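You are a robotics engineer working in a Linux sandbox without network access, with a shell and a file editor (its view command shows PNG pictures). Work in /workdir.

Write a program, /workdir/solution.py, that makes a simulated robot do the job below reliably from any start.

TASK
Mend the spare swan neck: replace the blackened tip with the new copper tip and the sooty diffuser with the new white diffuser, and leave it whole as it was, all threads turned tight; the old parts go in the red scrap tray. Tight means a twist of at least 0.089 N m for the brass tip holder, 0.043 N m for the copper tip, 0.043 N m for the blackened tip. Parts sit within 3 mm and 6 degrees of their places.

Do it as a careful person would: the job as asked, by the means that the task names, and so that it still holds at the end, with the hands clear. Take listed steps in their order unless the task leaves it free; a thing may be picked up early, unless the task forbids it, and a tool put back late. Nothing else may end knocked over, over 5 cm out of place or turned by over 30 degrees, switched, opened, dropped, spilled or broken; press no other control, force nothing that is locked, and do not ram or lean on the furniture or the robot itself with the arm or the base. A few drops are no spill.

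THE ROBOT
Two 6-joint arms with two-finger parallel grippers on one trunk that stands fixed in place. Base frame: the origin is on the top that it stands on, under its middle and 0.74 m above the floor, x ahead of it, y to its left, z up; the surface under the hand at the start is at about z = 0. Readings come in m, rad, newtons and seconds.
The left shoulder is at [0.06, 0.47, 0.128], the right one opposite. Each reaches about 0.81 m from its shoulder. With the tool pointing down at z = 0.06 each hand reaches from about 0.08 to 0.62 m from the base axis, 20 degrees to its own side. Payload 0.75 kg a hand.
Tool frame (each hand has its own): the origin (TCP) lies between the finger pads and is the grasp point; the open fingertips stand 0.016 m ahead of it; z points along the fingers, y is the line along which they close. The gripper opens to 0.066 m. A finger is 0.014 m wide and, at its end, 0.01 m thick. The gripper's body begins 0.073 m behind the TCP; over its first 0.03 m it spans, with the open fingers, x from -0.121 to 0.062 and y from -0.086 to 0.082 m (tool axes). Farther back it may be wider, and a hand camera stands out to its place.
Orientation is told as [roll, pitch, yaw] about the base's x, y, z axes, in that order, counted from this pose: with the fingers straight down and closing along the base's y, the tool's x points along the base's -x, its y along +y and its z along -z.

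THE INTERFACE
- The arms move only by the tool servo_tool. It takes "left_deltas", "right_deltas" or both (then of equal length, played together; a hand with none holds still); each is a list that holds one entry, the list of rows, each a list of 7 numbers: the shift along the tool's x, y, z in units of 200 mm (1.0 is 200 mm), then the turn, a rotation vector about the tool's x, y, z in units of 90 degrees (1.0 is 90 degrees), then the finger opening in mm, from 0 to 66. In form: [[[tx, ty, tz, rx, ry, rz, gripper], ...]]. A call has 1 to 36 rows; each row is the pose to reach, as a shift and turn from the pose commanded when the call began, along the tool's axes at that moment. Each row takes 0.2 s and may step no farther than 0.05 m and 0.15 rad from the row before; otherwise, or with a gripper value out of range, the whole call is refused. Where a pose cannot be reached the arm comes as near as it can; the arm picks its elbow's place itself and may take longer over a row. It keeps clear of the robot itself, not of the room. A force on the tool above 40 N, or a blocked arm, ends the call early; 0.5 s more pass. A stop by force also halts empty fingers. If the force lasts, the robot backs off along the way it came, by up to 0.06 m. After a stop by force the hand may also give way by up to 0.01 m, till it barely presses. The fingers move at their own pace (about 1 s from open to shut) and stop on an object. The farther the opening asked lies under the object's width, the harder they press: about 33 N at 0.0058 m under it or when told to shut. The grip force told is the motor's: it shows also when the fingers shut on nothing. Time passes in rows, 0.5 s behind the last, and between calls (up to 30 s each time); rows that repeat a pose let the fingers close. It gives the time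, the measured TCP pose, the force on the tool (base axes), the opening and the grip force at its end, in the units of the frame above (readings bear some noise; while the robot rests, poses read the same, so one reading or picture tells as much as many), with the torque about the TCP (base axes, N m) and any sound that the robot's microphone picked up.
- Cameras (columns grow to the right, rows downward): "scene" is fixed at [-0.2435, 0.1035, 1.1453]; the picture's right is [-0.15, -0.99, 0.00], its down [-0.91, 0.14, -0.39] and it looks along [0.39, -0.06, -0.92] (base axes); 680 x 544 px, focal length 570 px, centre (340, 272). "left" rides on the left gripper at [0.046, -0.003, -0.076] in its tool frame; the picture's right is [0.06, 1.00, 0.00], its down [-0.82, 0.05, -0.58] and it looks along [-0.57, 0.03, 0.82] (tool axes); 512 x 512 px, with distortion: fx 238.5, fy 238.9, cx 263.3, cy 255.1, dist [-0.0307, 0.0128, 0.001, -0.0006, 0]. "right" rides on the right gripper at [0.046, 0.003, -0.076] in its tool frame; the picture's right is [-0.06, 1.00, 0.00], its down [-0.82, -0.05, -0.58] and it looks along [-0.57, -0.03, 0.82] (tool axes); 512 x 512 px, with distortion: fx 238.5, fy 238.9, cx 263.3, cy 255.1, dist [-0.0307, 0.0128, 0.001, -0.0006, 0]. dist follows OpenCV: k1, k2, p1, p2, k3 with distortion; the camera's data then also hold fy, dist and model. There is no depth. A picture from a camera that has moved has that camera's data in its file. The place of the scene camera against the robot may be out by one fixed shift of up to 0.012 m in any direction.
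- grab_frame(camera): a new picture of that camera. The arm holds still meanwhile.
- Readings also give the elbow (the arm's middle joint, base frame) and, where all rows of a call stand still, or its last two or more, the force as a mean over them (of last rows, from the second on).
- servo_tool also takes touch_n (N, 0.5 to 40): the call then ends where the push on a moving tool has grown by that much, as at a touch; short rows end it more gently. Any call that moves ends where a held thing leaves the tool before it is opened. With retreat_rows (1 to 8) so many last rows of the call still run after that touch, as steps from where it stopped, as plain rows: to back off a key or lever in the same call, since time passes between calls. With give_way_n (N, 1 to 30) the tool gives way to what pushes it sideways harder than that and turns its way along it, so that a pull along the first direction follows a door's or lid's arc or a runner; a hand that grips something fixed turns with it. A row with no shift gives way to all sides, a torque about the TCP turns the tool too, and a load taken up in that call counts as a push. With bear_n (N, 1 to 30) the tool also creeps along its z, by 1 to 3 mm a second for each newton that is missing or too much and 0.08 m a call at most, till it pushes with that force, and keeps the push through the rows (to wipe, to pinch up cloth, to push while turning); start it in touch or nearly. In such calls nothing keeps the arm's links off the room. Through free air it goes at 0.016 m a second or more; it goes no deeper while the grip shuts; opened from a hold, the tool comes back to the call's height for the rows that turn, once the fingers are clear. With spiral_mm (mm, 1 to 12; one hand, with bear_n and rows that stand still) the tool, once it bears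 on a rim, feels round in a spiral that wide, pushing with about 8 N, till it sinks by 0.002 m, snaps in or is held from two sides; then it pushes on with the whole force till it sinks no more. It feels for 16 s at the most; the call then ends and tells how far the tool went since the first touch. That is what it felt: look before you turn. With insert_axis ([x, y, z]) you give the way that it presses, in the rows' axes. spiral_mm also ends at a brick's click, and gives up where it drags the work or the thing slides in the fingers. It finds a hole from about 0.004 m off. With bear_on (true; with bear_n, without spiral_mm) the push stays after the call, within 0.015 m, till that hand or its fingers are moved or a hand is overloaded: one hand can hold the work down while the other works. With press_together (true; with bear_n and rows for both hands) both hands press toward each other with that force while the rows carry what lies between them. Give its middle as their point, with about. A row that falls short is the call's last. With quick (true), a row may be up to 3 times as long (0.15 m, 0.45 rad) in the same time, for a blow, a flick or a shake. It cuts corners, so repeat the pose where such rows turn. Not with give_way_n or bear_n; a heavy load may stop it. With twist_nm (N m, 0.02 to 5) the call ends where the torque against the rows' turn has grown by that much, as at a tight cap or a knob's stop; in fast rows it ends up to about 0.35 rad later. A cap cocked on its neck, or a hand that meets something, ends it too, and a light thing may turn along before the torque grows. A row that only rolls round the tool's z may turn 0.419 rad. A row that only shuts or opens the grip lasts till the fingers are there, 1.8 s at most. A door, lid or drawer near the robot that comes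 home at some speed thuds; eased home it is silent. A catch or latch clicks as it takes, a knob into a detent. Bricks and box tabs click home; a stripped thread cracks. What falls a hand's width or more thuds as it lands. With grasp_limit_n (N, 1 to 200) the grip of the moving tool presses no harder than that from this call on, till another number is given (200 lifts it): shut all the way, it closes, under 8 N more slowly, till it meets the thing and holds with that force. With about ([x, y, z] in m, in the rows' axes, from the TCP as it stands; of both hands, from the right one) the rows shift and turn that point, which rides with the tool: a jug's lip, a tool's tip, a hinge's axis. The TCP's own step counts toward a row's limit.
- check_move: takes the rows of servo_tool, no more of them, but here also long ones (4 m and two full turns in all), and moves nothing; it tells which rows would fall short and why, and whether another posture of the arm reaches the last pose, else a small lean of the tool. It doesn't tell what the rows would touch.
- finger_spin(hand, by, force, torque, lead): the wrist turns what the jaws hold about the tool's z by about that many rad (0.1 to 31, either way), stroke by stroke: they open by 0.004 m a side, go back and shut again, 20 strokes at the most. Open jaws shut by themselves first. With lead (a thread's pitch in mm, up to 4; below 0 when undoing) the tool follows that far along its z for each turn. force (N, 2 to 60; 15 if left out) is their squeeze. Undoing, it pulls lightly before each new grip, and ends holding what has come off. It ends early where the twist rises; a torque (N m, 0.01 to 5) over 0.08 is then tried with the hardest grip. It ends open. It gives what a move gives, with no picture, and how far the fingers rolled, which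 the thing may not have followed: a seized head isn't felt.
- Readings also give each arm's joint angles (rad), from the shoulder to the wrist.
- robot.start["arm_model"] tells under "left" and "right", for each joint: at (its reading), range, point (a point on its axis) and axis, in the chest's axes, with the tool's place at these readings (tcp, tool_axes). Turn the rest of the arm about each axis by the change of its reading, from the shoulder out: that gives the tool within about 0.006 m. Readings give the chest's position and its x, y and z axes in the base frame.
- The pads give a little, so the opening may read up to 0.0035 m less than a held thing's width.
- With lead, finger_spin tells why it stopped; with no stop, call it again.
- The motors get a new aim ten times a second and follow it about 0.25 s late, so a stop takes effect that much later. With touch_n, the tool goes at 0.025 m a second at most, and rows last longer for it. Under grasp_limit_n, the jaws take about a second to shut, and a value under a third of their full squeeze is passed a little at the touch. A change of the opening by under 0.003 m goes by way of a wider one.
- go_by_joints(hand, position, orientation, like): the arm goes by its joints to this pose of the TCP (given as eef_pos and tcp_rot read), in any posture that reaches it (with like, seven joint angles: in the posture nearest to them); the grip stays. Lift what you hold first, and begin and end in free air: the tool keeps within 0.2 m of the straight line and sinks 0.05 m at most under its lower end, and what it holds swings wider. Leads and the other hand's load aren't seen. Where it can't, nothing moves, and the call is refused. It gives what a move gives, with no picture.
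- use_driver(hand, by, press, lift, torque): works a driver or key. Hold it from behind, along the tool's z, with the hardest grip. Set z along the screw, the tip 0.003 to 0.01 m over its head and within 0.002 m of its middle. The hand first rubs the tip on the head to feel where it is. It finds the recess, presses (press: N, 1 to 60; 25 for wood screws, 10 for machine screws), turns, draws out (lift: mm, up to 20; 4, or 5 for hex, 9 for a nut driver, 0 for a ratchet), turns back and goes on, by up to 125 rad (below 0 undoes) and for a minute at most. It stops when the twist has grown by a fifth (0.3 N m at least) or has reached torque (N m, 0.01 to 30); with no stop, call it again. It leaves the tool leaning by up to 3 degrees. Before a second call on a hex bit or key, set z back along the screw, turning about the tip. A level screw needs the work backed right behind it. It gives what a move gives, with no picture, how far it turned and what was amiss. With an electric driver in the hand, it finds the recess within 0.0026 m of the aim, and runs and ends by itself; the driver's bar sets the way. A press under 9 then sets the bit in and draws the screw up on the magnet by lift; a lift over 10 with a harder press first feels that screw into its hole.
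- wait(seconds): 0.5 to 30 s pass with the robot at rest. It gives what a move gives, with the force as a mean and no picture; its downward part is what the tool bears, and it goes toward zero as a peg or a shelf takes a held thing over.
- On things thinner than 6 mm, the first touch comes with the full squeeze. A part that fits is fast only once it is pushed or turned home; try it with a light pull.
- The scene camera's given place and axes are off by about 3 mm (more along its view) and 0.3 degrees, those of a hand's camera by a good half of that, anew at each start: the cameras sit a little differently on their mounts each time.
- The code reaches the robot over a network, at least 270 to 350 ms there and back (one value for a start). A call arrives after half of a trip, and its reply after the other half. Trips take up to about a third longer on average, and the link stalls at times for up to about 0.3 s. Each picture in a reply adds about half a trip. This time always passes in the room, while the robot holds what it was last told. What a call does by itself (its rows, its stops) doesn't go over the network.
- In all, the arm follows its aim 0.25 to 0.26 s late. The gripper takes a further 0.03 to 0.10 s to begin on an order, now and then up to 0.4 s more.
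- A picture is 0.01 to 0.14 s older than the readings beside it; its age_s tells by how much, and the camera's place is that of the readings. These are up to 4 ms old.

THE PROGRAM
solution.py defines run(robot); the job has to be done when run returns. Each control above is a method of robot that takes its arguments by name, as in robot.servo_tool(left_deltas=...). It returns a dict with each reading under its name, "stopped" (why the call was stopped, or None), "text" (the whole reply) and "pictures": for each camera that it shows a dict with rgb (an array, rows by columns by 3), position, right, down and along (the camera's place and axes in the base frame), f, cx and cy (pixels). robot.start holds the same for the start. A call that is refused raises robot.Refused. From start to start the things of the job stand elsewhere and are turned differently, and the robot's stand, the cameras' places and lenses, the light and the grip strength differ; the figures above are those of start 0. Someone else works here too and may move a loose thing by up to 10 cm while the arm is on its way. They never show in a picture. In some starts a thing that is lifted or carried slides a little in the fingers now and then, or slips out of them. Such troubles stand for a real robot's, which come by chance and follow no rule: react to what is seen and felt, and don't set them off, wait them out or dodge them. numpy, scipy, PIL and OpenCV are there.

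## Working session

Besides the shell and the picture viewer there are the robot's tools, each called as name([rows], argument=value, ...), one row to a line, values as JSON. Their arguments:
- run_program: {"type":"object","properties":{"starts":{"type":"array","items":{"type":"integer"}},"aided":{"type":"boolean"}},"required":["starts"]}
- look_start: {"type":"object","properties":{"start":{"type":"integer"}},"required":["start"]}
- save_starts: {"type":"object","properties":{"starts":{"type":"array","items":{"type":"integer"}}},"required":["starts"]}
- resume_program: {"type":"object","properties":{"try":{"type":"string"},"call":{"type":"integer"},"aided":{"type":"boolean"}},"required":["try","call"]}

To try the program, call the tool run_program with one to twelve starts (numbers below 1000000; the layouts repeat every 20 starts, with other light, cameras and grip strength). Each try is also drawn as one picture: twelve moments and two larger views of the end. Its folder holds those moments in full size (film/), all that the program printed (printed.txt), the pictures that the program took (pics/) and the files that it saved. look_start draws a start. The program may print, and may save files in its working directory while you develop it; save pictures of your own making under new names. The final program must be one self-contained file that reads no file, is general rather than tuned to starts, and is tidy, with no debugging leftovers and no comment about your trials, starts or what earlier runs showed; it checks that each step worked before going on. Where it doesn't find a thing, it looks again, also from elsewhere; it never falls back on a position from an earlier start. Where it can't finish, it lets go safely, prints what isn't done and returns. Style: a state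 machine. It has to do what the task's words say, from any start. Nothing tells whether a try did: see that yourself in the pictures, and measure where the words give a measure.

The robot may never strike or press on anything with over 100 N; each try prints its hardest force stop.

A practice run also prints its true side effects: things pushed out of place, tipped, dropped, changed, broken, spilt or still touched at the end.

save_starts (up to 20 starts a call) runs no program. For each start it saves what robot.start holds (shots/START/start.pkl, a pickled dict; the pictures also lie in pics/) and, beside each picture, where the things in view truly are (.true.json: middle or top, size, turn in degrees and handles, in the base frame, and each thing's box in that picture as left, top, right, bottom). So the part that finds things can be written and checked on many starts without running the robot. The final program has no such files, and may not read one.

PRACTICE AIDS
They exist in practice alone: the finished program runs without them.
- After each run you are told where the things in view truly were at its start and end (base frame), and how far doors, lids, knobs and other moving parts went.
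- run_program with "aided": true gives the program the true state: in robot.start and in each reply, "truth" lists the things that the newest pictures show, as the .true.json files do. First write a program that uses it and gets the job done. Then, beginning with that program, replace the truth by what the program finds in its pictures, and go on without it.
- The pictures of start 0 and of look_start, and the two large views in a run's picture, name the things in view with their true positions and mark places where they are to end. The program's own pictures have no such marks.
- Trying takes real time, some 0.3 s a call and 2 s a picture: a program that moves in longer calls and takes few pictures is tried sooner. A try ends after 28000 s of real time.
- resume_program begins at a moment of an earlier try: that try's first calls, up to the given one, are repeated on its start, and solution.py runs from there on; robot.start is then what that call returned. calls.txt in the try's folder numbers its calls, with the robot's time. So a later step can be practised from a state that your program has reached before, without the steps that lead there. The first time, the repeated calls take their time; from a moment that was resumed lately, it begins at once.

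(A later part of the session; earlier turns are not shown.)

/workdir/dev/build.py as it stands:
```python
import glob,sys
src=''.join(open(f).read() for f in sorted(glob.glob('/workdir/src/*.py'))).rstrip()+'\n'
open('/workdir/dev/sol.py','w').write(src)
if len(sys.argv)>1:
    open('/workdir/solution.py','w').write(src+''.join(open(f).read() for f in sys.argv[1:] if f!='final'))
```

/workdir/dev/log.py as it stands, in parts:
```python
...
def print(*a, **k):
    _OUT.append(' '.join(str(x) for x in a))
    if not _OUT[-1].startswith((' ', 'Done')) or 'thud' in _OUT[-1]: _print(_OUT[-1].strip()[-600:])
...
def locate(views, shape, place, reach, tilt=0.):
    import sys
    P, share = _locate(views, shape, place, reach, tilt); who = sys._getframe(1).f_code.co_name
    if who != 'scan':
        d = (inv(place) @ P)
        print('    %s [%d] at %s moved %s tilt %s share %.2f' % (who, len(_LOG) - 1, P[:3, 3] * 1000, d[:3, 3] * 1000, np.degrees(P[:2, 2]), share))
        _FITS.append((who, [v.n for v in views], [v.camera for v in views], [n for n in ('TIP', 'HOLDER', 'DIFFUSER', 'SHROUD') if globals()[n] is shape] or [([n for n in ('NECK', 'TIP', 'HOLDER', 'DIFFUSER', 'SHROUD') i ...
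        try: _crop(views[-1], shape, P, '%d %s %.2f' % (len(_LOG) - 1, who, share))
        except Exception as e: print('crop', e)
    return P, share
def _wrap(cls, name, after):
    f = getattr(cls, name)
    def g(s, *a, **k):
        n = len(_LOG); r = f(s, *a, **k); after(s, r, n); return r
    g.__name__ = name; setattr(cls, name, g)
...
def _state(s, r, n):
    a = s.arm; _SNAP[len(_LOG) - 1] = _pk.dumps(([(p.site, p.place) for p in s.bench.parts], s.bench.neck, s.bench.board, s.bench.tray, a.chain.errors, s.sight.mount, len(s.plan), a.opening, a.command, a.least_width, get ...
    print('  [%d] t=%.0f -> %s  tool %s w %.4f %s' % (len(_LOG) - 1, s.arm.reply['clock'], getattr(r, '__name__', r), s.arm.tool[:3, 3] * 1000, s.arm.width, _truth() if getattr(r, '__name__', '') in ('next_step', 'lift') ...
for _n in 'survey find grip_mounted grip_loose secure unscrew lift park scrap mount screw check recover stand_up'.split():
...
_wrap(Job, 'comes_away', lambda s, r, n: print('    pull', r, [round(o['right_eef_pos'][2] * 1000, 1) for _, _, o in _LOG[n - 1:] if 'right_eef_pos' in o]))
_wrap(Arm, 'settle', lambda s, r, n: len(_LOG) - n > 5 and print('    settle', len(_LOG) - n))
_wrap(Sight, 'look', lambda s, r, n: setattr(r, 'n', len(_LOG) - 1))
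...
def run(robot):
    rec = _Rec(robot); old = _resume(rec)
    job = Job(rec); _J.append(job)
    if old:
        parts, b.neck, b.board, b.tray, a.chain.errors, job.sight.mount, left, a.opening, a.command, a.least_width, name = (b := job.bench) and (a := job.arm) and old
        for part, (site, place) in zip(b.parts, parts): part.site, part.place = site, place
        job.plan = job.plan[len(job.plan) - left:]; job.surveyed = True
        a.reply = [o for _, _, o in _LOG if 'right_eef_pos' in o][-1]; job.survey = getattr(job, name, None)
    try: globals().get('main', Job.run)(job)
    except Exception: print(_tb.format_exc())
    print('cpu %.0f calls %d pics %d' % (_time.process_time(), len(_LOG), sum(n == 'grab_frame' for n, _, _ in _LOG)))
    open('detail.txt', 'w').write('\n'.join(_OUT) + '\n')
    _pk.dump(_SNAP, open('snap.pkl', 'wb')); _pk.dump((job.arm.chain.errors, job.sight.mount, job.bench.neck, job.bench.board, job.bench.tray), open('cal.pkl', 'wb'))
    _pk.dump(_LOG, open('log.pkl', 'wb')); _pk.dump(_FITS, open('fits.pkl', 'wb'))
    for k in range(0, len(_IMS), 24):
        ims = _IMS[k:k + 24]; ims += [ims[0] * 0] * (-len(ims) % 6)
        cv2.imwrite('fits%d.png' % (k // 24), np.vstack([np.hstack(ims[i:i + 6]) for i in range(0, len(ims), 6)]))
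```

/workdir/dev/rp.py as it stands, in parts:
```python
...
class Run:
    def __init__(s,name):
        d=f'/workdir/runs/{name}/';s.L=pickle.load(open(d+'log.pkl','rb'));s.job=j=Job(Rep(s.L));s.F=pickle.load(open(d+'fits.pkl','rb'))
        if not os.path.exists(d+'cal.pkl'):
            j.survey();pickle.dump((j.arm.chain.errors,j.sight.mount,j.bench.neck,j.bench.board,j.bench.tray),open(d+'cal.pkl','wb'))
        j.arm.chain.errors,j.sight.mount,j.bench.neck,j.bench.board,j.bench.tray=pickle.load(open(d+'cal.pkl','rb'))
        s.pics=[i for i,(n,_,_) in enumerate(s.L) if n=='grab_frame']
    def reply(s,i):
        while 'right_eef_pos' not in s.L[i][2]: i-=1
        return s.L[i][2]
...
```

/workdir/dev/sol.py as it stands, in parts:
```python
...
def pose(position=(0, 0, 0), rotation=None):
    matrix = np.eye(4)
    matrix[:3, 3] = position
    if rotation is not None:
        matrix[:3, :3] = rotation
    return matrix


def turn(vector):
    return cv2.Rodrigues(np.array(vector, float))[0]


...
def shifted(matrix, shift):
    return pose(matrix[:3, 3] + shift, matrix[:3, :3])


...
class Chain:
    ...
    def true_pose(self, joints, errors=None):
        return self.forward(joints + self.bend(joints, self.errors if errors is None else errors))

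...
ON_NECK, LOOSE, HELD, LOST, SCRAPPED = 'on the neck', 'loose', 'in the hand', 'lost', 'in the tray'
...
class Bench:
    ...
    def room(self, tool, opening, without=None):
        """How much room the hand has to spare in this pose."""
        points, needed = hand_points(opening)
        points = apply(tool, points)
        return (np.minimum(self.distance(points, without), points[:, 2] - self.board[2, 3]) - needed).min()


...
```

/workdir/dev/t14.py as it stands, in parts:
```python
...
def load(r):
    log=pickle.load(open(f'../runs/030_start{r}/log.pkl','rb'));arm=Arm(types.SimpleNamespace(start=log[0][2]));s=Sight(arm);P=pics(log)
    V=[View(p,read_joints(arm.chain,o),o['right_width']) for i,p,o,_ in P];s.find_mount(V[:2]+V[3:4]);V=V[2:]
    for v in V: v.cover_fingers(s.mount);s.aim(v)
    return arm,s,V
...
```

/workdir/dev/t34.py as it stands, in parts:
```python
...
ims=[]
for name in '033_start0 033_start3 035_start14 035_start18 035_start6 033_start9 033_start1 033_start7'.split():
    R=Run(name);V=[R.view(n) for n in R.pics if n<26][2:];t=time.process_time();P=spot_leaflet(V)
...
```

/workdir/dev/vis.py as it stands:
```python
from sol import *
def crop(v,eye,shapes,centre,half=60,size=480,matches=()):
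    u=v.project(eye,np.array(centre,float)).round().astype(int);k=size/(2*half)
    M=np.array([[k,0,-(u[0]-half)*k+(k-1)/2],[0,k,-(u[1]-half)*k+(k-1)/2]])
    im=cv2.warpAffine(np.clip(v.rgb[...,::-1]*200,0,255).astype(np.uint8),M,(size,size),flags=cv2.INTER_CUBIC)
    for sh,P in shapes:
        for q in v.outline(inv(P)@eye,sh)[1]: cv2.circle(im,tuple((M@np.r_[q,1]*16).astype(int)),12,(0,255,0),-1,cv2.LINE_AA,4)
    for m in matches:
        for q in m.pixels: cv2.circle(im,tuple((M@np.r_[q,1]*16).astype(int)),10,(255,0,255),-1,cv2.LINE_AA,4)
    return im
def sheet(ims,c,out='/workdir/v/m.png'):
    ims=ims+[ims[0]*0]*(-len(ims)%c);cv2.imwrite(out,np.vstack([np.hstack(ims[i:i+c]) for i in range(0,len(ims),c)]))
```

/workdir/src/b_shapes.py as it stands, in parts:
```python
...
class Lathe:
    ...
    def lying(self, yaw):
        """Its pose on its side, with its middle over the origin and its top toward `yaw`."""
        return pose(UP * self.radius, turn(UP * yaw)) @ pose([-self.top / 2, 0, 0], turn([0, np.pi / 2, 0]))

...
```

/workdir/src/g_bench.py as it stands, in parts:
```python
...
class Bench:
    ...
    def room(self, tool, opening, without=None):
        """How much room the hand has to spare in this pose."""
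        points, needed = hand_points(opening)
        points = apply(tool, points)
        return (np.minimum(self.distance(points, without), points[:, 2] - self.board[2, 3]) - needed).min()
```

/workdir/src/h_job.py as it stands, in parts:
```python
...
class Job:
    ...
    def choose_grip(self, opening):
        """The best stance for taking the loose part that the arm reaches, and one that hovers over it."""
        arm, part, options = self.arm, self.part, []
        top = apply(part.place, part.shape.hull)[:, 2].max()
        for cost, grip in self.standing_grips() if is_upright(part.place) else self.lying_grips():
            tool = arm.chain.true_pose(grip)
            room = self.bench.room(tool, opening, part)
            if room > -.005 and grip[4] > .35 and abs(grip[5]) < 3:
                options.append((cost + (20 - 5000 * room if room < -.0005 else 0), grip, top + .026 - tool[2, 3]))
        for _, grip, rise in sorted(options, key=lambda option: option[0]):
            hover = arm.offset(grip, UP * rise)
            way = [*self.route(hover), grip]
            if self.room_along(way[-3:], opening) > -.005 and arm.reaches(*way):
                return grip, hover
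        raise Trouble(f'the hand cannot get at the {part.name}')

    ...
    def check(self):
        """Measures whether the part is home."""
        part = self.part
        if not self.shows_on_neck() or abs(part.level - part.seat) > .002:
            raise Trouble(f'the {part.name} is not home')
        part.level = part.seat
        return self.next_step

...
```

```bash
cd /workdir && python3 - <<'E'
def sub(path, *pairs):
    s=open(path).read()
    for a,b in pairs:
        assert s.count(a)>=1,(path,a,s.count(a))
        s=s.replace(a,b)
    open(path,'w').write(s)
sub('src/h_job.py',("abs(part.level - part.seat) > .002:","part.level - part.seat > .0017:"))
sub('dev/log.py',
 ("    if who != 'scan':","    if 'scan' not in (sys._getframe(2).f_code.co_name, sys._getframe(3).f_code.co_name):"),
 ("[(p.site, p.place) for p in s.bench.parts], s.bench.neck,","[(p.site, p.place, p.level) for p in s.bench.parts], s.bench.leaflet, s.bench.scrap_area, s.bench.neck,"),
 ("parts, b.neck,","parts, b.leaflet, b.scrap_area, b.neck,"),
 ("for part, (site, place) in zip(b.parts, parts): part.site, part.place = site, place","for part, (site, place, level) in zip(b.parts, parts): part.site, part.place, part.level = site, place, level"),
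 ("job.surveyed = True","job.surveyed = True; job.part, job.goal, _ = job.plan[0]"),
 ("job.bench.board, job.bench.tray), open('cal","job.bench.board, job.bench.tray, job.bench.leaflet), open('cal"),
 ("in ('next_step', 'lift')","in ('next_step', 'lift', 'grip_loose')"),
 ("_wrap(Arm, 'settle'","_wrap(Job, 'look_at_tray', lambda s, r, n: print('    tray area %.0f' % (r * 1e6), s.bench.tray[:3, 3] * 1000))\n_wrap(Job, 'candidates', lambda s, r, n: print('    candidates [%d]' % (n - 1), [(np.round(p[:3, 3] * 1000).tolist(), np.round(p[:3, 2], 1).tolist()) for p in r[:3]]))\n_wrap(Job, 'choose_grip', lambda s, r, n: print('    grip', len(_LOG) - n, np.round(r[0], 2).tolist(), 'z', np.round(s.arm.chain.true_pose(r[0])[:3, 2], 2).tolist(), 'room %.1f' % (1000 * s.bench.room(s.arm.chain.true_pose(r[0]), s.part.width + .016, s.part))))\n_wrap(Arm, 'settle'"))
sub('dev/rp.py',("j.bench.board,j.bench.tray=pickle.load(open(d+'cal.pkl','rb'))","j.bench.board,j.bench.tray,*rest=pickle.load(open(d+'cal.pkl','rb'));j.bench.leaflet=rest[0] if rest else pose([.35,-.07,0],turn([0,.56,0]))"))
E
python3 dev/build.py dev/log.py; cd dev; cat > t36.py <<'E'
from rp import *
# dry test of the planning code on a logged calibration
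R=Run('035_start6');j=R.job;b=j.bench;j.surveyed=True;j.arm.reply=R.reply(80);j.arm.reaches=lambda *a:True
b.new_diffuser.place=b.board@pose([0,0,.02]);b.new_tip.place=pose([.1,-.37,-.002])
for part in (b.shroud,b.new_tip,b.holder,b.new_diffuser):
    j.part=part;j.goal=j.mount;old=part.site,part.place;part.site=LOOSE
    for P in [pose([.27,-.45,b.board[2,3]])]+[shifted(part.shape.lying(y),[x,yy,b.board[2,3]]) for x,yy,y in ((.4,-.5,-2+0+np.pi+4-.09),(.3,-.4,0),(.3,-.4,3),(.3,-.284,.82),(.28,-.2,1.5),(.3,-.16,0))]:
        part.place=P;t=time.process_time()
        try: g,h=j.choose_grip(part.width+.016);T=j.arm.chain.true_pose(g);print(part.name,P[:3,3],g,T[:3,2],'%.1f'%(1e3*b.room(T,part.width+.016,part)),'%.1fs'%(time.process_time()-t))
        except Trouble as e: print(part.name,P[:3,3],e)
    part.site,part.place=old
E
python3 t36.py
```

```text
shroud [ 0.27 -0.45 -0.  ] [ 0.1  -0.3   2.52 -0.03  0.93 -0.02] [-0. -0. -1.] 35.5 1.4s
shroud [ 0.39 -0.46  0.01] [-0.43  0.58  1.75  0.57  1.55 -2.61] [-0.26  0.74 -0.62] 0.1 0.5s
shroud [ 0.26 -0.4   0.01] [ 0.09 -0.1   2.48  0.33  0.79 -0.19] [-0.    0.25 -0.97] -0.2 0.5s
shroud [ 0.34 -0.41  0.01] [ 0.87 -0.05  2.95 -1.96  0.8   2.82] [ 0.78 -0.11 -0.62] -0.4 0.6s
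shroud [ 0.27 -0.31  0.01] [0.48 0.06 2.28 0.27 0.93 2.57] [-0.18  0.17 -0.97] -0.2 0.5s
shroud [ 0.28 -0.24  0.01] [ 1.01  0.13  2.19 -0.35  0.76  2.86] [ 0.25 -0.02 -0.97] -0.2 0.5s
shroud [ 0.26 -0.16  0.01] [ 0.83  0.21  2.06  0.23  0.72 -2.52] [-0.    0.25 -0.97] -0.2 0.5s
copper tip [ 0.27 -0.45 -0.  ] [ 0.1  -0.22  2.57 -0.03  0.8  -0.02] [-0. -0. -1.] 7.5 2.7s
copper tip [ 0.4  -0.49  0.  ] [-0.44  0.59  1.74  0.56  1.57 -2.61] [-0.26  0.74 -0.62] 0.1 0.2s
copper tip [ 0.28 -0.4   0.  ] [ 0.28 -0.07  2.45 -0.03  0.78  0.26] [-0. -0. -1.] -0.5 0.2s
copper tip [ 0.31 -0.4   0.  ] [ 0.9  -0.06  2.96 -1.92  0.8   2.82] [ 0.78 -0.11 -0.62] -0.4 0.3s
copper tip [ 0.29 -0.29  0.  ] [ 0.66  0.08  2.26 -0.03  0.82  2.93] [-0. -0. -1.] -0.5 0.2s
copper tip [ 0.28 -0.21  0.  ] [ 0.89  0.2   2.09 -0.03  0.88  2.51] [-0. -0. -1.] -0.5 0.2s
copper tip [ 0.28 -0.16  0.  ] [ 0.8   0.43  1.74  0.2   1.21 -2.47] [-0.3  -0.   -0.96] -3.7 0.2s
tip holder [ 0.27 -0.45 -0.  ] [ 0.1  -0.21  2.57 -0.03  0.79  0.07] [-0. -0. -1.] 5.5 0.4s
tip holder [ 0.4  -0.49  0.01] [-0.45  0.59  1.73  0.56  1.57 -2.61] [-0.26  0.74 -0.62] 0.1 0.2s
tip holder [ 0.29 -0.4   0.01] [ 0.28 -0.07  2.45 -0.03  0.78  0.26] [-0. -0. -1.] -0.5 0.2s
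tip holder [ 0.31 -0.4   0.01] [ 0.91 -0.06  2.96 -1.91  0.81  2.82] [ 0.78 -0.11 -0.62] -0.4 0.3s
tip holder [ 0.29 -0.29  0.01] [ 0.66  0.08  2.26 -0.03  0.82  2.93] [-0. -0. -1.] -0.5 0.2s
tip holder [ 0.28 -0.21  0.01] [ 0.89  0.2   2.09 -0.03  0.88  2.51] [-0. -0. -1.] -0.5 0.2s
tip holder [ 0.29 -0.16  0.01] [ 0.9   0.32  1.89 -0.03  0.95 -2.26] [-0. -0. -1.] -3.4 0.2s
white diffuser [ 0.27 -0.45 -0.  ] [ 0.1  -0.2   2.58 -0.03  0.78 -0.02] [-0. -0. -1.] 1.5 1.4s
white diffuser [ 0.4  -0.49  0.01] [-0.45  0.6   1.71  0.55  1.58 -2.61] [-0.26  0.74 -0.62] 0.1 0.2s
white diffuser [ 0.29 -0.4   0.01] [ 0.28 -0.07  2.45 -0.03  0.78  0.26] [-0. -0. -1.] -0.5 0.2s
white diffuser [ 0.31 -0.4   0.01] [ 0.95 -0.07  2.97 -1.87  0.82  2.82] [ 0.78 -0.11 -0.62] -0.4 0.3s
white diffuser [ 0.29 -0.29  0.01] [ 0.66  0.08  2.26 -0.03  0.82  2.93] [-0. -0. -1.] -0.5 0.2s
white diffuser [ 0.28 -0.21  0.01] [ 0.89  0.2   2.09 -0.03  0.88  2.51] [-0. -0. -1.] -0.5 0.2s
white diffuser [ 0.29 -0.16  0.01] [ 0.91  0.32  1.9  -0.03  0.94 -2.25] [-0. -0. -1.] -2.6 0.2s
```

```bash
cd /workdir && cat > dev/ed.py <<'E'
def sub(path, *pairs):
    path='/workdir/'+path
    s=open(path).read()
    for a,b in pairs:
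        assert s.count(a)==1,(path,a,s.count(a))
        s=s.replace(a,b)
    open(path,'w').write(s)
E
cd dev && python3 - <<'E'
from ed import sub
sub('src/g_bench.py',("points[:, 2] - self.board[2, 3]) - needed","points[:, 2] - self.board[2, 3] + .002) - needed"))
sub('src/h_job.py',("if room > -.005 and grip[4] > .35 and abs(grip[5]) < 3:","if room > -.005 and abs(grip[3]) < 1.3 and grip[4] > .2 and abs(grip[5]) < 3:"),("if room < -.0005 else 0","if room < 0 else 0"))
E
cd ..; python3 dev/build.py dev/log.py
```

```text
(no output)
```

run_program(starts=[1,3,19,5,0,11], aided=true)

```text
start 1: the program ran to its end; ended at 1416 s after 718 calls; force stops 0; side effects: none; picture: runs/036_start1/film.png
truly, at the start (base frame, m): swan neck holder middle [0.153, -0.068, 0.075], turned -55.0 degrees; white diffuser middle [0.149, -0.249, 0.028], turned -88.0 degrees; copper tip middle [0.062, -0.344, 0.015], turned -33.0 degrees; nickel gas shroud middle [0.168, -0.09, 0.154], turned -55.0 degrees; blackened tip middle [0.168, -0.09, 0.179], turned -55.0 degrees; red scrap tray top [0.163, 0.141, 0.004], turned -93.0 degrees; spares board middle [0.15, -0.277, 0.013], turned -88.0 degrees
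truly, at the end (base frame, m): swan neck holder middle [0.155, -0.072, 0.075], turned -56.0 degrees; white diffuser middle [0.171, -0.093, 0.136], turned -87.0 degrees; brass tip holder middle [0.17, -0.094, 0.157], turned -55.0 degrees; copper tip middle [0.062, -0.344, 0.015], turned -33.0 degrees; nickel gas shroud middle [0.273, -0.446, 0.042], turned -126.0 degrees; blackened tip middle [0.163, 0.15, 0.009], turned -10.0 degrees; sooty diffuser middle [0.162, 0.124, 0.012], turned -52.0 degrees; red scrap tray top [0.163, 0.143, 0.004], turned -93.0 degrees; spares board middle [0.151, -0.277, 0.013], turned -88.0 degrees; neck leaflet middle [0.444, -0.061, 0.133], turned -107.0 degrees
survey: the neck or the board shows in too few pictures
survey: the neck or the board shows in too few pictures
survey: the neck or the board shows in too few pictures
survey: the neck or the board shows in too few pictures
grip_loose: the arm was held up (out of reach)
grip_loose: the arm was held up (out of reach)
grip_loose: the arm was held up (out of reach)
grip_loose: the arm was held up (out of reach)
grip_loose: the arm was held up (out of reach)
grip_loose: the arm was held up (out of reach)
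grip_loose: the arm was held up (out of reach)
Not done: screw the copper tip in; push the shroud on
cpu 84 calls 719 pics 123

start 3: the program ran to its end; ended at 1174 s after 646 calls; force stops 0; side effects: none; picture: runs/036_start3/film.png
truly, at the start (base frame, m): swan neck holder middle [0.18, -0.064, 0.075], turned -144.0 degrees; white diffuser middle [0.109, -0.234, 0.028], turned -106.0 degrees; copper tip middle [0.13, -0.366, 0.015], turned -117.0 degrees; nickel gas shroud middle [0.159, -0.079, 0.154], turned -144.0 degrees; blackened tip middle [0.159, -0.079, 0.179], turned -144.0 degrees; red scrap tray top [0.157, 0.155, 0.004], turned -104.0 degrees; spares board middle [0.101, -0.261, 0.013], turned -106.0 degrees; neck leaflet middle [0.447, -0.086, 0.133], turned -91.0 degrees
truly, at the end (base frame, m): swan neck holder middle [0.16, -0.071, 0.075], turned -149.0 degrees; white diffuser middle [0.137, -0.085, 0.136], turned -114.0 degrees; brass tip holder middle [0.137, -0.084, 0.158], turned -42.0 degrees; copper tip middle [0.13, -0.366, 0.015], turned -117.0 degrees; nickel gas shroud middle [0.275, -0.419, 0.042], turned 150.0 degrees; blackened tip middle [0.16, 0.165, 0.009], turned 170.0 degrees; sooty diffuser middle [0.153, 0.138, 0.012], turned -142.0 degrees; red scrap tray top [0.157, 0.157, 0.004], turned -104.0 degrees; spares board middle [0.101, -0.261, 0.013], turned -106.0 degrees; neck leaflet middle [0.447, -0.086, 0.133], turned -91.0 degrees
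grip_loose: the arm was held up (out of reach)
grip_loose: the arm was held up (out of reach)
grip_loose: the arm was held up (out of reach)
grip_loose: the arm was held up (out of reach)
grip_loose: the arm was held up (out of reach)
grip_loose: the arm was held up (out of reach)
grip_loose: the arm was held up (out of reach)
Not done: screw the copper tip in; push the shroud on
cpu 76 calls 647 pics 76

start 19: the program ran to its end; ended at 1061 s after 554 calls; force stops 0; side effects: none; picture: runs/036_start19/film.png
truly, at the start (base frame, m): swan neck holder middle [0.192, -0.068, 0.075], turned -113.0 degrees; white diffuser middle [0.091, -0.254, 0.028], turned -69.0 degrees; copper tip middle [0.071, -0.324, 0.029], turned -24.0 degrees; nickel gas shroud middle [0.181, -0.093, 0.154], turned -113.0 degrees; blackened tip middle [0.181, -0.093, 0.179], turned -113.0 degrees; red scrap tray top [0.165, 0.156, 0.004], turned -118.0 degrees; spares board middle [0.101, -0.28, 0.013], turned -69.0 degrees; neck leaflet middle [0.463, -0.086, 0.133], turned -100.0 degrees
truly, at the end (base frame, m): swan neck holder middle [0.191, -0.072, 0.075], turned -112.0 degrees; white diffuser middle [0.18, -0.097, 0.136], turned -79.0 degrees; brass tip holder middle [0.181, -0.096, 0.157], turned 123.0 degrees; copper tip middle [0.052, -0.332, 0.005], turned -70.0 degrees; nickel gas shroud middle [0.264, -0.416, 0.042], turned -170.0 degrees; blackened tip middle [0.172, 0.165, 0.009], turned -10.0 degrees; sooty diffuser middle [0.156, 0.142, 0.012], turned -102.0 degrees; red scrap tray top [0.165, 0.158, 0.004], turned -118.0 degrees; spares board middle [0.101, -0.28, 0.013], turned -69.0 degrees; neck leaflet middle [0.463, -0.086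, 0.133], turned -100.0 degrees
grip_loose: the hand cannot get at the copper tip
grip_loose: the hand cannot get at the copper tip
grip_loose: the hand cannot get at the copper tip
grip_loose: the hand cannot get at the copper tip
grip_loose: the hand cannot get at the copper tip
grip_loose: the hand cannot get at the copper tip
grip_loose: the hand cannot get at the copper tip
Not done: screw the copper tip in; push the shroud on
cpu 59 calls 555 pics 71

start 5: the program ran to its end; ended at 1112 s after 507 calls; force stops 0; side effects: none; picture: runs/036_start5/film.png
truly, at the start (base frame, m): swan neck holder middle [0.22, -0.056, 0.075], turned -85.0 degrees; white diffuser middle [0.143, -0.214, 0.028], turned -107.0 degrees; copper tip middle [0.127, -0.135, 0.015], turned 86.0 degrees; nickel gas shroud middle [0.222, -0.082, 0.154], turned -85.0 degrees; blackened tip middle [0.222, -0.082, 0.179], turned -85.0 degrees; red scrap tray top [0.153, 0.133, 0.004], turned -71.0 degrees; neck leaflet middle [0.422, -0.091, 0.133], turned -97.0 degrees; spares board middle [0.134, -0.241, 0.013], turned -107.0 degrees
truly, at the end (base frame, m): swan neck holder middle [0.222, -0.062, 0.075], turned -85.0 degrees; nickel gas shroud middle [0.224, -0.088, 0.154], turned -102.0 degrees; blackened tip middle [0.147, 0.14, 0.009], turned -8.0 degrees; sooty diffuser middle [0.157, 0.117, 0.012], turned -71.0 degrees; red scrap tray top [0.153, 0.136, 0.004], turned -71.0 degrees; spares board middle [0.135, -0.241, 0.013], turned -107.0 degrees; neck leaflet middle [0.422, -0.091, 0.133], turned -97.0 degrees
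cpu 35 calls 508 pics 71

start 0: the program ran to its end; ended at 1133 s after 526 calls; force stops 0; side effects: none; picture: runs/036_start0/film.png
truly, at the start (base frame, m): swan neck holder middle [0.193, -0.061, 0.075], turned -75.0 degrees; white diffuser middle [0.162, -0.232, 0.028], turned -92.0 degrees; copper tip middle [0.055, -0.324, 0.015], turned 25.0 degrees; nickel gas shroud middle [0.2, -0.087, 0.154], turned -75.0 degrees; red scrap tray top [0.135, 0.139, 0.004], turned -98.0 degrees; spares board middle [0.162, -0.26, 0.013], turned -92.0 degrees
truly, at the end (base frame, m): swan neck holder middle [0.197, -0.07, 0.075], turned -75.0 degrees; nickel gas shroud middle [0.204, -0.095, 0.154], turned -75.0 degrees; blackened tip middle [0.135, 0.15, 0.009], turned -10.0 degrees; sooty diffuser middle [0.136, 0.125, 0.012], turned -64.0 degrees; red scrap tray top [0.136, 0.142, 0.004], turned -98.0 degrees; spares board middle [0.162, -0.26, 0.013], turned -92.0 degrees; neck leaflet middle [0.44, -0.066, 0.133], turned -90.0 degrees
cpu 34 calls 527 pics 71

start 11: the program ran to its end; ended at 1231 s after 540 calls; force stops 0; side effects: none; picture: runs/036_start11/film.png
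truly, at the start (base frame, m): swan neck holder middle [0.259, -0.042, 0.075], turned -88.0 degrees; white diffuser middle [0.183, -0.225, 0.028], turned -121.0 degrees; copper tip middle [0.123, -0.095, 0.015], turned 23.0 degrees; nickel gas shroud middle [0.26, -0.069, 0.154], turned -88.0 degrees; blackened tip middle [0.26, -0.069, 0.179], turned -88.0 degrees; red scrap tray top [0.163, 0.144, 0.004], turned -90.0 degrees; neck leaflet middle [0.446, -0.051, 0.133], turned -86.0 degrees; spares board middle [0.169, -0.249, 0.013], turned -121.0 degrees
truly, at the end (base frame, m): swan neck holder middle [0.259, -0.047, 0.075], turned -89.0 degrees; copper tip middle [0.26, -0.073, 0.179], turned 168.0 degrees; nickel gas shroud middle [0.26, -0.073, 0.154], turned -88.0 degrees; blackened tip middle [0.163, 0.155, 0.009], turned -9.0 degrees; sooty diffuser middle [0.165, 0.126, 0.012], turned -74.0 degrees; red scrap tray top [0.164, 0.147, 0.004], turned -90.0 degrees; spares board middle [0.169, -0.249, 0.013], turned -121.0 degrees; neck leaflet middle [0.446, -0.051, 0.133], turned -86.0 degrees
park: the part has slipped out of the fingers
cpu 40 calls 541 pics 78
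```

```bash
cd /workdir && grep -v '^    look\|track_neck' runs/036_start3/detail.txt | cut -c1-210 | sed -n '1,125p'
```

```text
    errors [ 0.   1.  -0.8 -0.7  2.5 -1.8 -1.5  1. ] [152.4 -79.1  -1.6] [  94.8 -260.7   -2.8]
    candidates [25] [([102.0, -233.0, 17.0], [0.0, -0.0, 1.0]), ([102.0, -233.0, 17.0], [0.0, -0.0, 1.0])]
    candidates [25] [([123.0, -367.0, -3.0], [0.0, 0.0, 1.0])]
  [25] t=57 -> find  tool [  96.2 -246.   160.1] w 0.0655 
  [26] t=69 -> grip_mounted  tool [  95.7 -245.8  161. ] w 0.0498 
  [36] t=88 -> lift  tool [152.5 -78.8 164.3] w 0.0266 swan [180 -64  75]/-144/0 white[ 109 -234   28]/-106/0 coppe[ 130 -366   15]/-117/0 nicke[159 -79 154]/-144/0 black[159 -79 179]/-144/0 red s[157 155  14]/
      [37] heard: pop
  [39] t=94 -> deliver  tool [152.8 -78.1 256.7] w 0.0265 
    lower left 0.9 calls 1 [True]
    park [50] at [ 268.6 -420.3   -1.8] moved [-0.6 -0.3 -0. ] tilt [0.2 0.2] share 0.68
  [50] t=117 -> next_step  tool [ 270.2 -420.3  112.6] w 0.0463 swan [180 -64  75]/-144/0 white[ 109 -234   28]/-106/0 coppe[ 130 -366   15]/-117/0 nicke[ 275 -419   42]/150/0 black[159 -79 179]/-144/0 brass[15
Done: take the shroud off
  [51] t=119 -> grip_mounted  tool [ 270.3 -420.7  112.6] w 0.0504 
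  [60] t=136 -> secure  tool [152.5 -79.  165.3] w 0.0138 
    tighten True 16 23 13 28 18
  [67] t=144 -> next_step  tool [152.5 -79.1 165.3] w 0.0339 swan [180 -64  75]/-144/0 white[ 109 -234   28]/-106/0 coppe[ 130 -366   15]/-117/0 nicke[ 275 -419   42]/150/0 black[159 -79 179]/-156/0 red s[157 1
Done: tighten the holder, so that it stays when the tip is undone
  [68] t=146 -> grip_mounted  tool [152.5 -79.1 165.3] w 0.0495 
  [76] t=162 -> unscrew  tool [152.2 -78.6 188. ] w 0.0084 
    pull True [193.3, 199.6]
  [98] t=243 -> lift  tool [152.3 -78.8 199.2] w 0.0086 swan [180 -64  75]/-144/0 white[ 109 -234   28]/-106/0 coppe[ 130 -366   15]/-117/0 nicke[ 275 -419   42]/150/0 black[159 -79 190]/11/0 red s[157 155  14]
  [101] t=248 -> deliver  tool [152.5 -78.1 218.4] w 0.0086 
    tray area 0 [150.7 154.9   0. ]
    lower left -1.7 calls 1 [False]
    tray area 187 [150.7 155.6   0. ]
  [115] t=282 -> next_step  tool [201.4   4.6 251.4] w 0.0284 swan [180 -64  75]/-144/0 white[ 109 -234   28]/-106/0 coppe[ 130 -366   15]/-117/0 nicke[ 275 -419   42]/150/0 black[160 164   9]/170/90 red s[157 
Done: scrap the blackened tip
  [116] t=284 -> grip_mounted  tool [201.5   4.7 251.8] w 0.0507 
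  [123] t=300 -> unscrew  tool [152.5 -79.3 165.4] w 0.0146 
    pull False [172.7, 173.0, 173.2]
    pull True [173.8, 179.9]
  [151] t=392 -> lift  tool [152.9 -80.3 179.5] w 0.0136 swan [177 -65  75]/-144/0 white[ 109 -234   28]/-106/0 coppe[ 130 -366   15]/-117/0 nicke[ 275 -419   42]/150/0 black[160 164   9]/170/90 red s[157 156  
  [154] t=396 -> deliver  tool [153.  -78.9 199.7] w 0.0136 
    lower left 0.7 calls 1 [True]
    park [165] at [ 269.4 -540.3   -2. ] moved [-0.  -0.1  0. ] tilt [0. 0.] share 0.82
  [165] t=423 -> next_step  tool [ 267.5 -539.5   53.5] w 0.0337 swan [177 -65  75]/-144/0 white[ 109 -234   28]/-106/0 coppe[ 130 -366   15]/-117/0 nicke[ 275 -419   42]/150/0 black[160 164   9]/170/90 brass[ 
Done: take the holder off
  [166] t=425 -> grip_mounted  tool [ 267.5 -539.6   53.5] w 0.0500 
  [177] t=446 -> lift  tool [150.2 -80.5 145.8] w 0.0182 swan [177 -65  75]/-144/0 white[ 109 -234   28]/-106/0 coppe[ 130 -366   15]/-117/0 nicke[ 275 -419   42]/150/0 black[160 164   9]/170/90 red s[157 156  
  [180] t=451 -> deliver  tool [150.9 -80.7 180.6] w 0.0182 
    tray area 183 [151.4 155.8   0. ]
    lower left -2.1 calls 1 [False]
    tray area 656 [151.3 157.4   0. ]
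  [194] t=484 -> next_step  tool [200.2   4.9 250.4] w 0.0381 swan [177 -65  75]/-144/0 white[ 109 -234   28]/-106/0 coppe[ 130 -366   15]/-117/0 nicke[ 275 -419   42]/150/0 black[160 165   9]/170/90 red s[157 
Done: scrap the sooty diffuser
    refine [200] at [ 102.1 -233.2   16.6] moved [ 0.3 -0.1 -0.4] tilt [ 0.7 -1.1] share 0.83
  [200] t=501 -> grip_loose  tool [ 102.2 -234.2  139.5] w 0.0503 swan [177 -65  75]/-144/0 white[ 109 -234   28]/-106/0 coppe[ 130 -366   15]/-117/0 nicke[ 275 -419   42]/150/0 black[160 165   9]/170/90 red s[
    grip 1 [1.39, -0.16, 2.45, 0.01, 0.81, 0.03] z [-0.0, -0.0, -1.0] room 1.9
    grip_loose [206] at [ 102.1 -232.3   16.6] moved [ 0.   0.9 -0. ] tilt [ 0.7 -1.1] share 0.82
  [208] t=517 -> lift  tool [ 101.8 -232.3   36. ] w 0.0185 swan [177 -65  75]/-144/0 white[ 108 -234   28]/-106/0 coppe[ 130 -366   15]/-117/0 nicke[ 275 -419   42]/150/0 black[160 165   9]/170/90 red s[157 15
  [211] t=522 -> deliver  tool [ 101.7 -232.3   62.9] w 0.0185 
    lower left -1.6 calls 1 [False]
  [225] t=551 -> check  tool [149.9 -80.7 144.4] w 0.0382 
    shows_on_neck [233] at [149.9 -81.3 125.6] moved [  0.5   0.4 -11.8] tilt [0. 0.] share 0.75
  [233] t=568 -> next_step  tool [150.1 -80.6 192.6] w 0.0382 swan [177 -65  75]/-144/0 white[156 -82 136]/-109/0 coppe[ 130 -366   15]/-117/0 nicke[ 275 -419   42]/150/0 black[160 165   9]/170/90 red s[157 157
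Done: fit the white diffuser
    refine [241] at [ 268.9 -539.7   -2.6] moved [-0.7  0.4 -0.6] tilt [ 0.7 -0.5] share 0.85
  [241] t=590 -> grip_loose  tool [ 269.8 -540.5  140.3] w 0.0502 swan [177 -65  75]/-144/0 white[156 -82 136]/-109/0 coppe[ 130 -366   15]/-117/0 nicke[ 275 -419   42]/150/0 black[160 165   9]/170/90 brass[ 27
    grip 1 [-0.32, -0.18, 2.54, 0.01, 0.74, 0.03] z [-0.0, 0.0, -1.0] room 3.1
    grip_loose [247] at [ 269.3 -539.9   -2.6] moved [ 0.5 -0.1  0. ] tilt [ 0.7 -0.5] share 0.82
  [250] t=608 -> lift  tool [ 270.  -540.8   20. ] w 0.0139 swan [177 -65  75]/-144/0 white[156 -82 136]/-109/0 coppe[ 130 -366   15]/-117/0 nicke[ 275 -419   42]/150/0 black[160 165   9]/170/90 brass[ 276 -539
  [253] t=612 -> deliver  tool [ 270.7 -541.5   46.2] w 0.0139 
    lower left -0.7 calls 1 [False]
  [265] t=640 -> screw  tool [150.1 -80.1 169.1] w 0.0139 
    pull False [168.4, 168.7, 168.2]
    tighten False 0 7 8 13 11 12 12 11 7 10 7 13 6 12 12 8 12 8 12 9 12 12 7 7 10 6 9 5 11 8 9 6 7 10 7 9 4 4 8 8 7 7 8 5 4 6 5 4 4 3 4 3 0 1 -1 -2 -2 -3 1 2 -2
    tighten True 7 6 13 11 8 10 10 13 11 10 14 10 15 15 17 13 16
  [367] t=797 -> check  tool [140.5 -86.3 167.8] w 0.0335 
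    shows_on_neck [377] at [130.8 -83.5 141.7] moved [-0.1 -0.2 -4.8] tilt [0. 0.] share 0.78
  [377] t=820 -> next_step  tool [130.6 -84.5 200.9] w 0.0335 swan [160 -71  75]/-149/0 white[137 -85 136]/-114/0 coppe[ 130 -366   15]/-117/0 nicke[ 275 -419   42]/150/0 black[160 165   9]/170/90 red s[157 157
Done: screw the holder on
    refine [384] at [ 123.  -366.6   -1.3] moved [-0.1  0.2  1.6] tilt [0.2 0.2] share 0.84
  [384] t=838 -> grip_loose  tool [ 159.6 -307.3  140.7] w 0.0492 swan [160 -71  75]/-149/0 white[137 -85 136]/-114/0 coppe[ 130 -366   15]/-117/0 nicke[ 275 -419   42]/150/0 black[160 165   9]/170/90 brass[137
    grip 21 [1.1, -0.39, 2.73, -0.04, 0.95, -0.16] z [-0.05, -0.19, -0.98] room 10.0
    grip_loose [410] at [ 123.1 -366.3   -1.3] moved [0.1 0.3 0. ] tilt [0.2 0.2] share 0.91
grip_loose: the arm was held up (out of reach)
  [415] t=872 -> find  tool [ 159.4 -307.5  149.4] w 0.0361 
    refine [422] at [ 123.  -366.7   -2.1] moved [-0.  -0.4 -0.8] tilt [-0.  -0.1] share 0.85
  [422] t=888 -> grip_loose  tool [ 158.9 -308.   140.1] w 0.0496 swan [160 -71  75]/-149/0 white[137 -85 136]/-114/0 coppe[ 130 -366   15]/-117/0 nicke[ 275 -419   42]/150/0 black[160 165   9]/170/90 brass[137
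    grip 21 [1.1, -0.39, 2.73, -0.04, 0.95, -0.16] z [-0.05, -0.19, -0.98] room 9.1
    grip_loose [448] at [ 123.4 -366.    -2.1] moved [0.4 0.7 0. ] tilt [-0.  -0.1] share 1.00
grip_loose: the arm was held up (out of reach)
  [453] t=922 -> find  tool [ 159.5 -305.9  149.5] w 0.0365 
    refine [460] at [ 122.9 -367.    -3.7] moved [-0.6 -1.  -1.6] tilt [-0.2 -0.3] share 0.85
  [460] t=938 -> grip_loose  tool [ 159.2 -307.7  139.9] w 0.0495 swan [160 -71  75]/-149/0 white[137 -85 136]/-114/0 coppe[ 130 -366   15]/-117/0 nicke[ 275 -419   42]/150/0 black[160 165   9]/170/90 brass[137
    grip 21 [1.1, -0.39, 2.74, -0.04, 0.94, -0.16] z [-0.05, -0.19, -0.98] room 7.6
    grip_loose [486] at [ 123.3 -365.4   -3.7] moved [0.4 1.6 0. ] tilt [-0.2 -0.3] share 0.92
grip_loose: the arm was held up (out of reach)
  [491] t=972 -> find  tool [ 160.2 -307.4  150.4] w 0.0369 
    refine [498] at [ 123.2 -366.4   -1.6] moved [-0.1 -0.9  2.1] tilt [-0.6 -0.4] share 0.88
  [498] t=988 -> grip_loose  tool [ 158.3 -307.6  141.1] w 0.0496 swan [160 -71  75]/-149/0 white[137 -85 136]/-114/0 coppe[ 130 -366   15]/-117/0 nicke[ 275 -419   42]/150/0 black[160 165   9]/170/90 brass[137
    grip 21 [1.1, -0.39, 2.73, -0.04, 0.95, -0.16] z [-0.05, -0.19, -0.98] room 9.6
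    grip_loose [524] at [ 123.7 -365.9   -1.6] moved [0.5 0.5 0. ] tilt [-0.6 -0.4] share 0.96
grip_loose: the arm was held up (out of reach)
  [529] t=1021 -> find  tool [ 159.6 -308.3  150.4] w 0.0363 
    refine [536] at [ 123.  -366.4   -0.9] moved [-0.7 -0.5  0.7] tilt [-0.2 -0.1] share 0.84
  [536] t=1036 -> grip_loose  tool [ 159.7 -307.2  140.2] w 0.0493 swan [160 -71  75]/-149/0 white[137 -85 136]/-114/0 coppe[ 130 -366   15]/-117/0 nicke[ 275 -419   42]/150/0 black[160 165   9]/170/90 brass[13
    grip 21 [1.1, -0.39, 2.73, -0.04, 0.95, -0.16] z [-0.05, -0.19, -0.98] room 10.4
    grip_loose [562] at [ 123.2 -366.3   -0.9] moved [0.2 0.1 0. ] tilt [-0.2 -0.1] share 0.96
grip_loose: the arm was held up (out of reach)
  [567] t=1070 -> find  tool [ 160.2 -307.2  150.9] w 0.0367 
    refine [574] at [ 123.1 -366.4   -1.6] moved [-0.1 -0.1 -0.8] tilt [-0.  -0.2] share 0.86
  [574] t=1085 -> grip_loose  tool [ 158.8 -307.6  140.3] w 0.0495 swan [160 -71  75]/-149/0 white[137 -85 136]/-114/0 coppe[ 130 -366   15]/-117/0 nicke[ 275 -419   42]/150/0 black[160 165   9]/170/90 brass[13
    grip 21 [1.1, -0.39, 2.73, -0.04, 0.95, -0.16] z [-0.05, -0.19, -0.98] room 9.6
    grip_loose [600] at [ 123.4 -365.9   -1.6] moved [0.3 0.5 0. ] tilt [-0.  -0.2] share 0.89
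grip_loose: the arm was held up (out of reach)
  [605] t=1118 -> find  tool [ 159.6 -307.4  149.6] w 0.0365 
    refine [612] at [ 123.3 -366.6   -0.7] moved [-0.2 -0.7  0.9] tilt [-0.2  0.1] share 0.83
  [612] t=1134 -> grip_loose  tool [ 159.1 -306.9  140.5] w 0.0495 swan [160 -71  75]/-149/0 white[137 -85 136]/-114/0 coppe[ 130 -366   15]/-117/0 nicke[ 275 -419   42]/150/0 black[160 165   9]/170/90 brass[13
    grip 21 [1.1, -0.39, 2.73, -0.04, 0.95, -0.16] z [-0.05, -0.19, -0.98] room 10.5
    grip_loose [638] at [ 123.1 -366.8   -0.7] moved [-0.1 -0.2  0. ] tilt [-0.2  0.1] share 0.98
grip_loose: the arm was held up (out of reach)
  [643] t=1167 -> find  tool [ 161.8 -307.9  150.5] w 0.0367 
  [643] t=1167 -> withdraw  tool [ 161.8 -307.9  150.5] w 0.0367 
Not done: screw the copper tip in; push the shroud on
cpu 76 calls 647 pics 76
```

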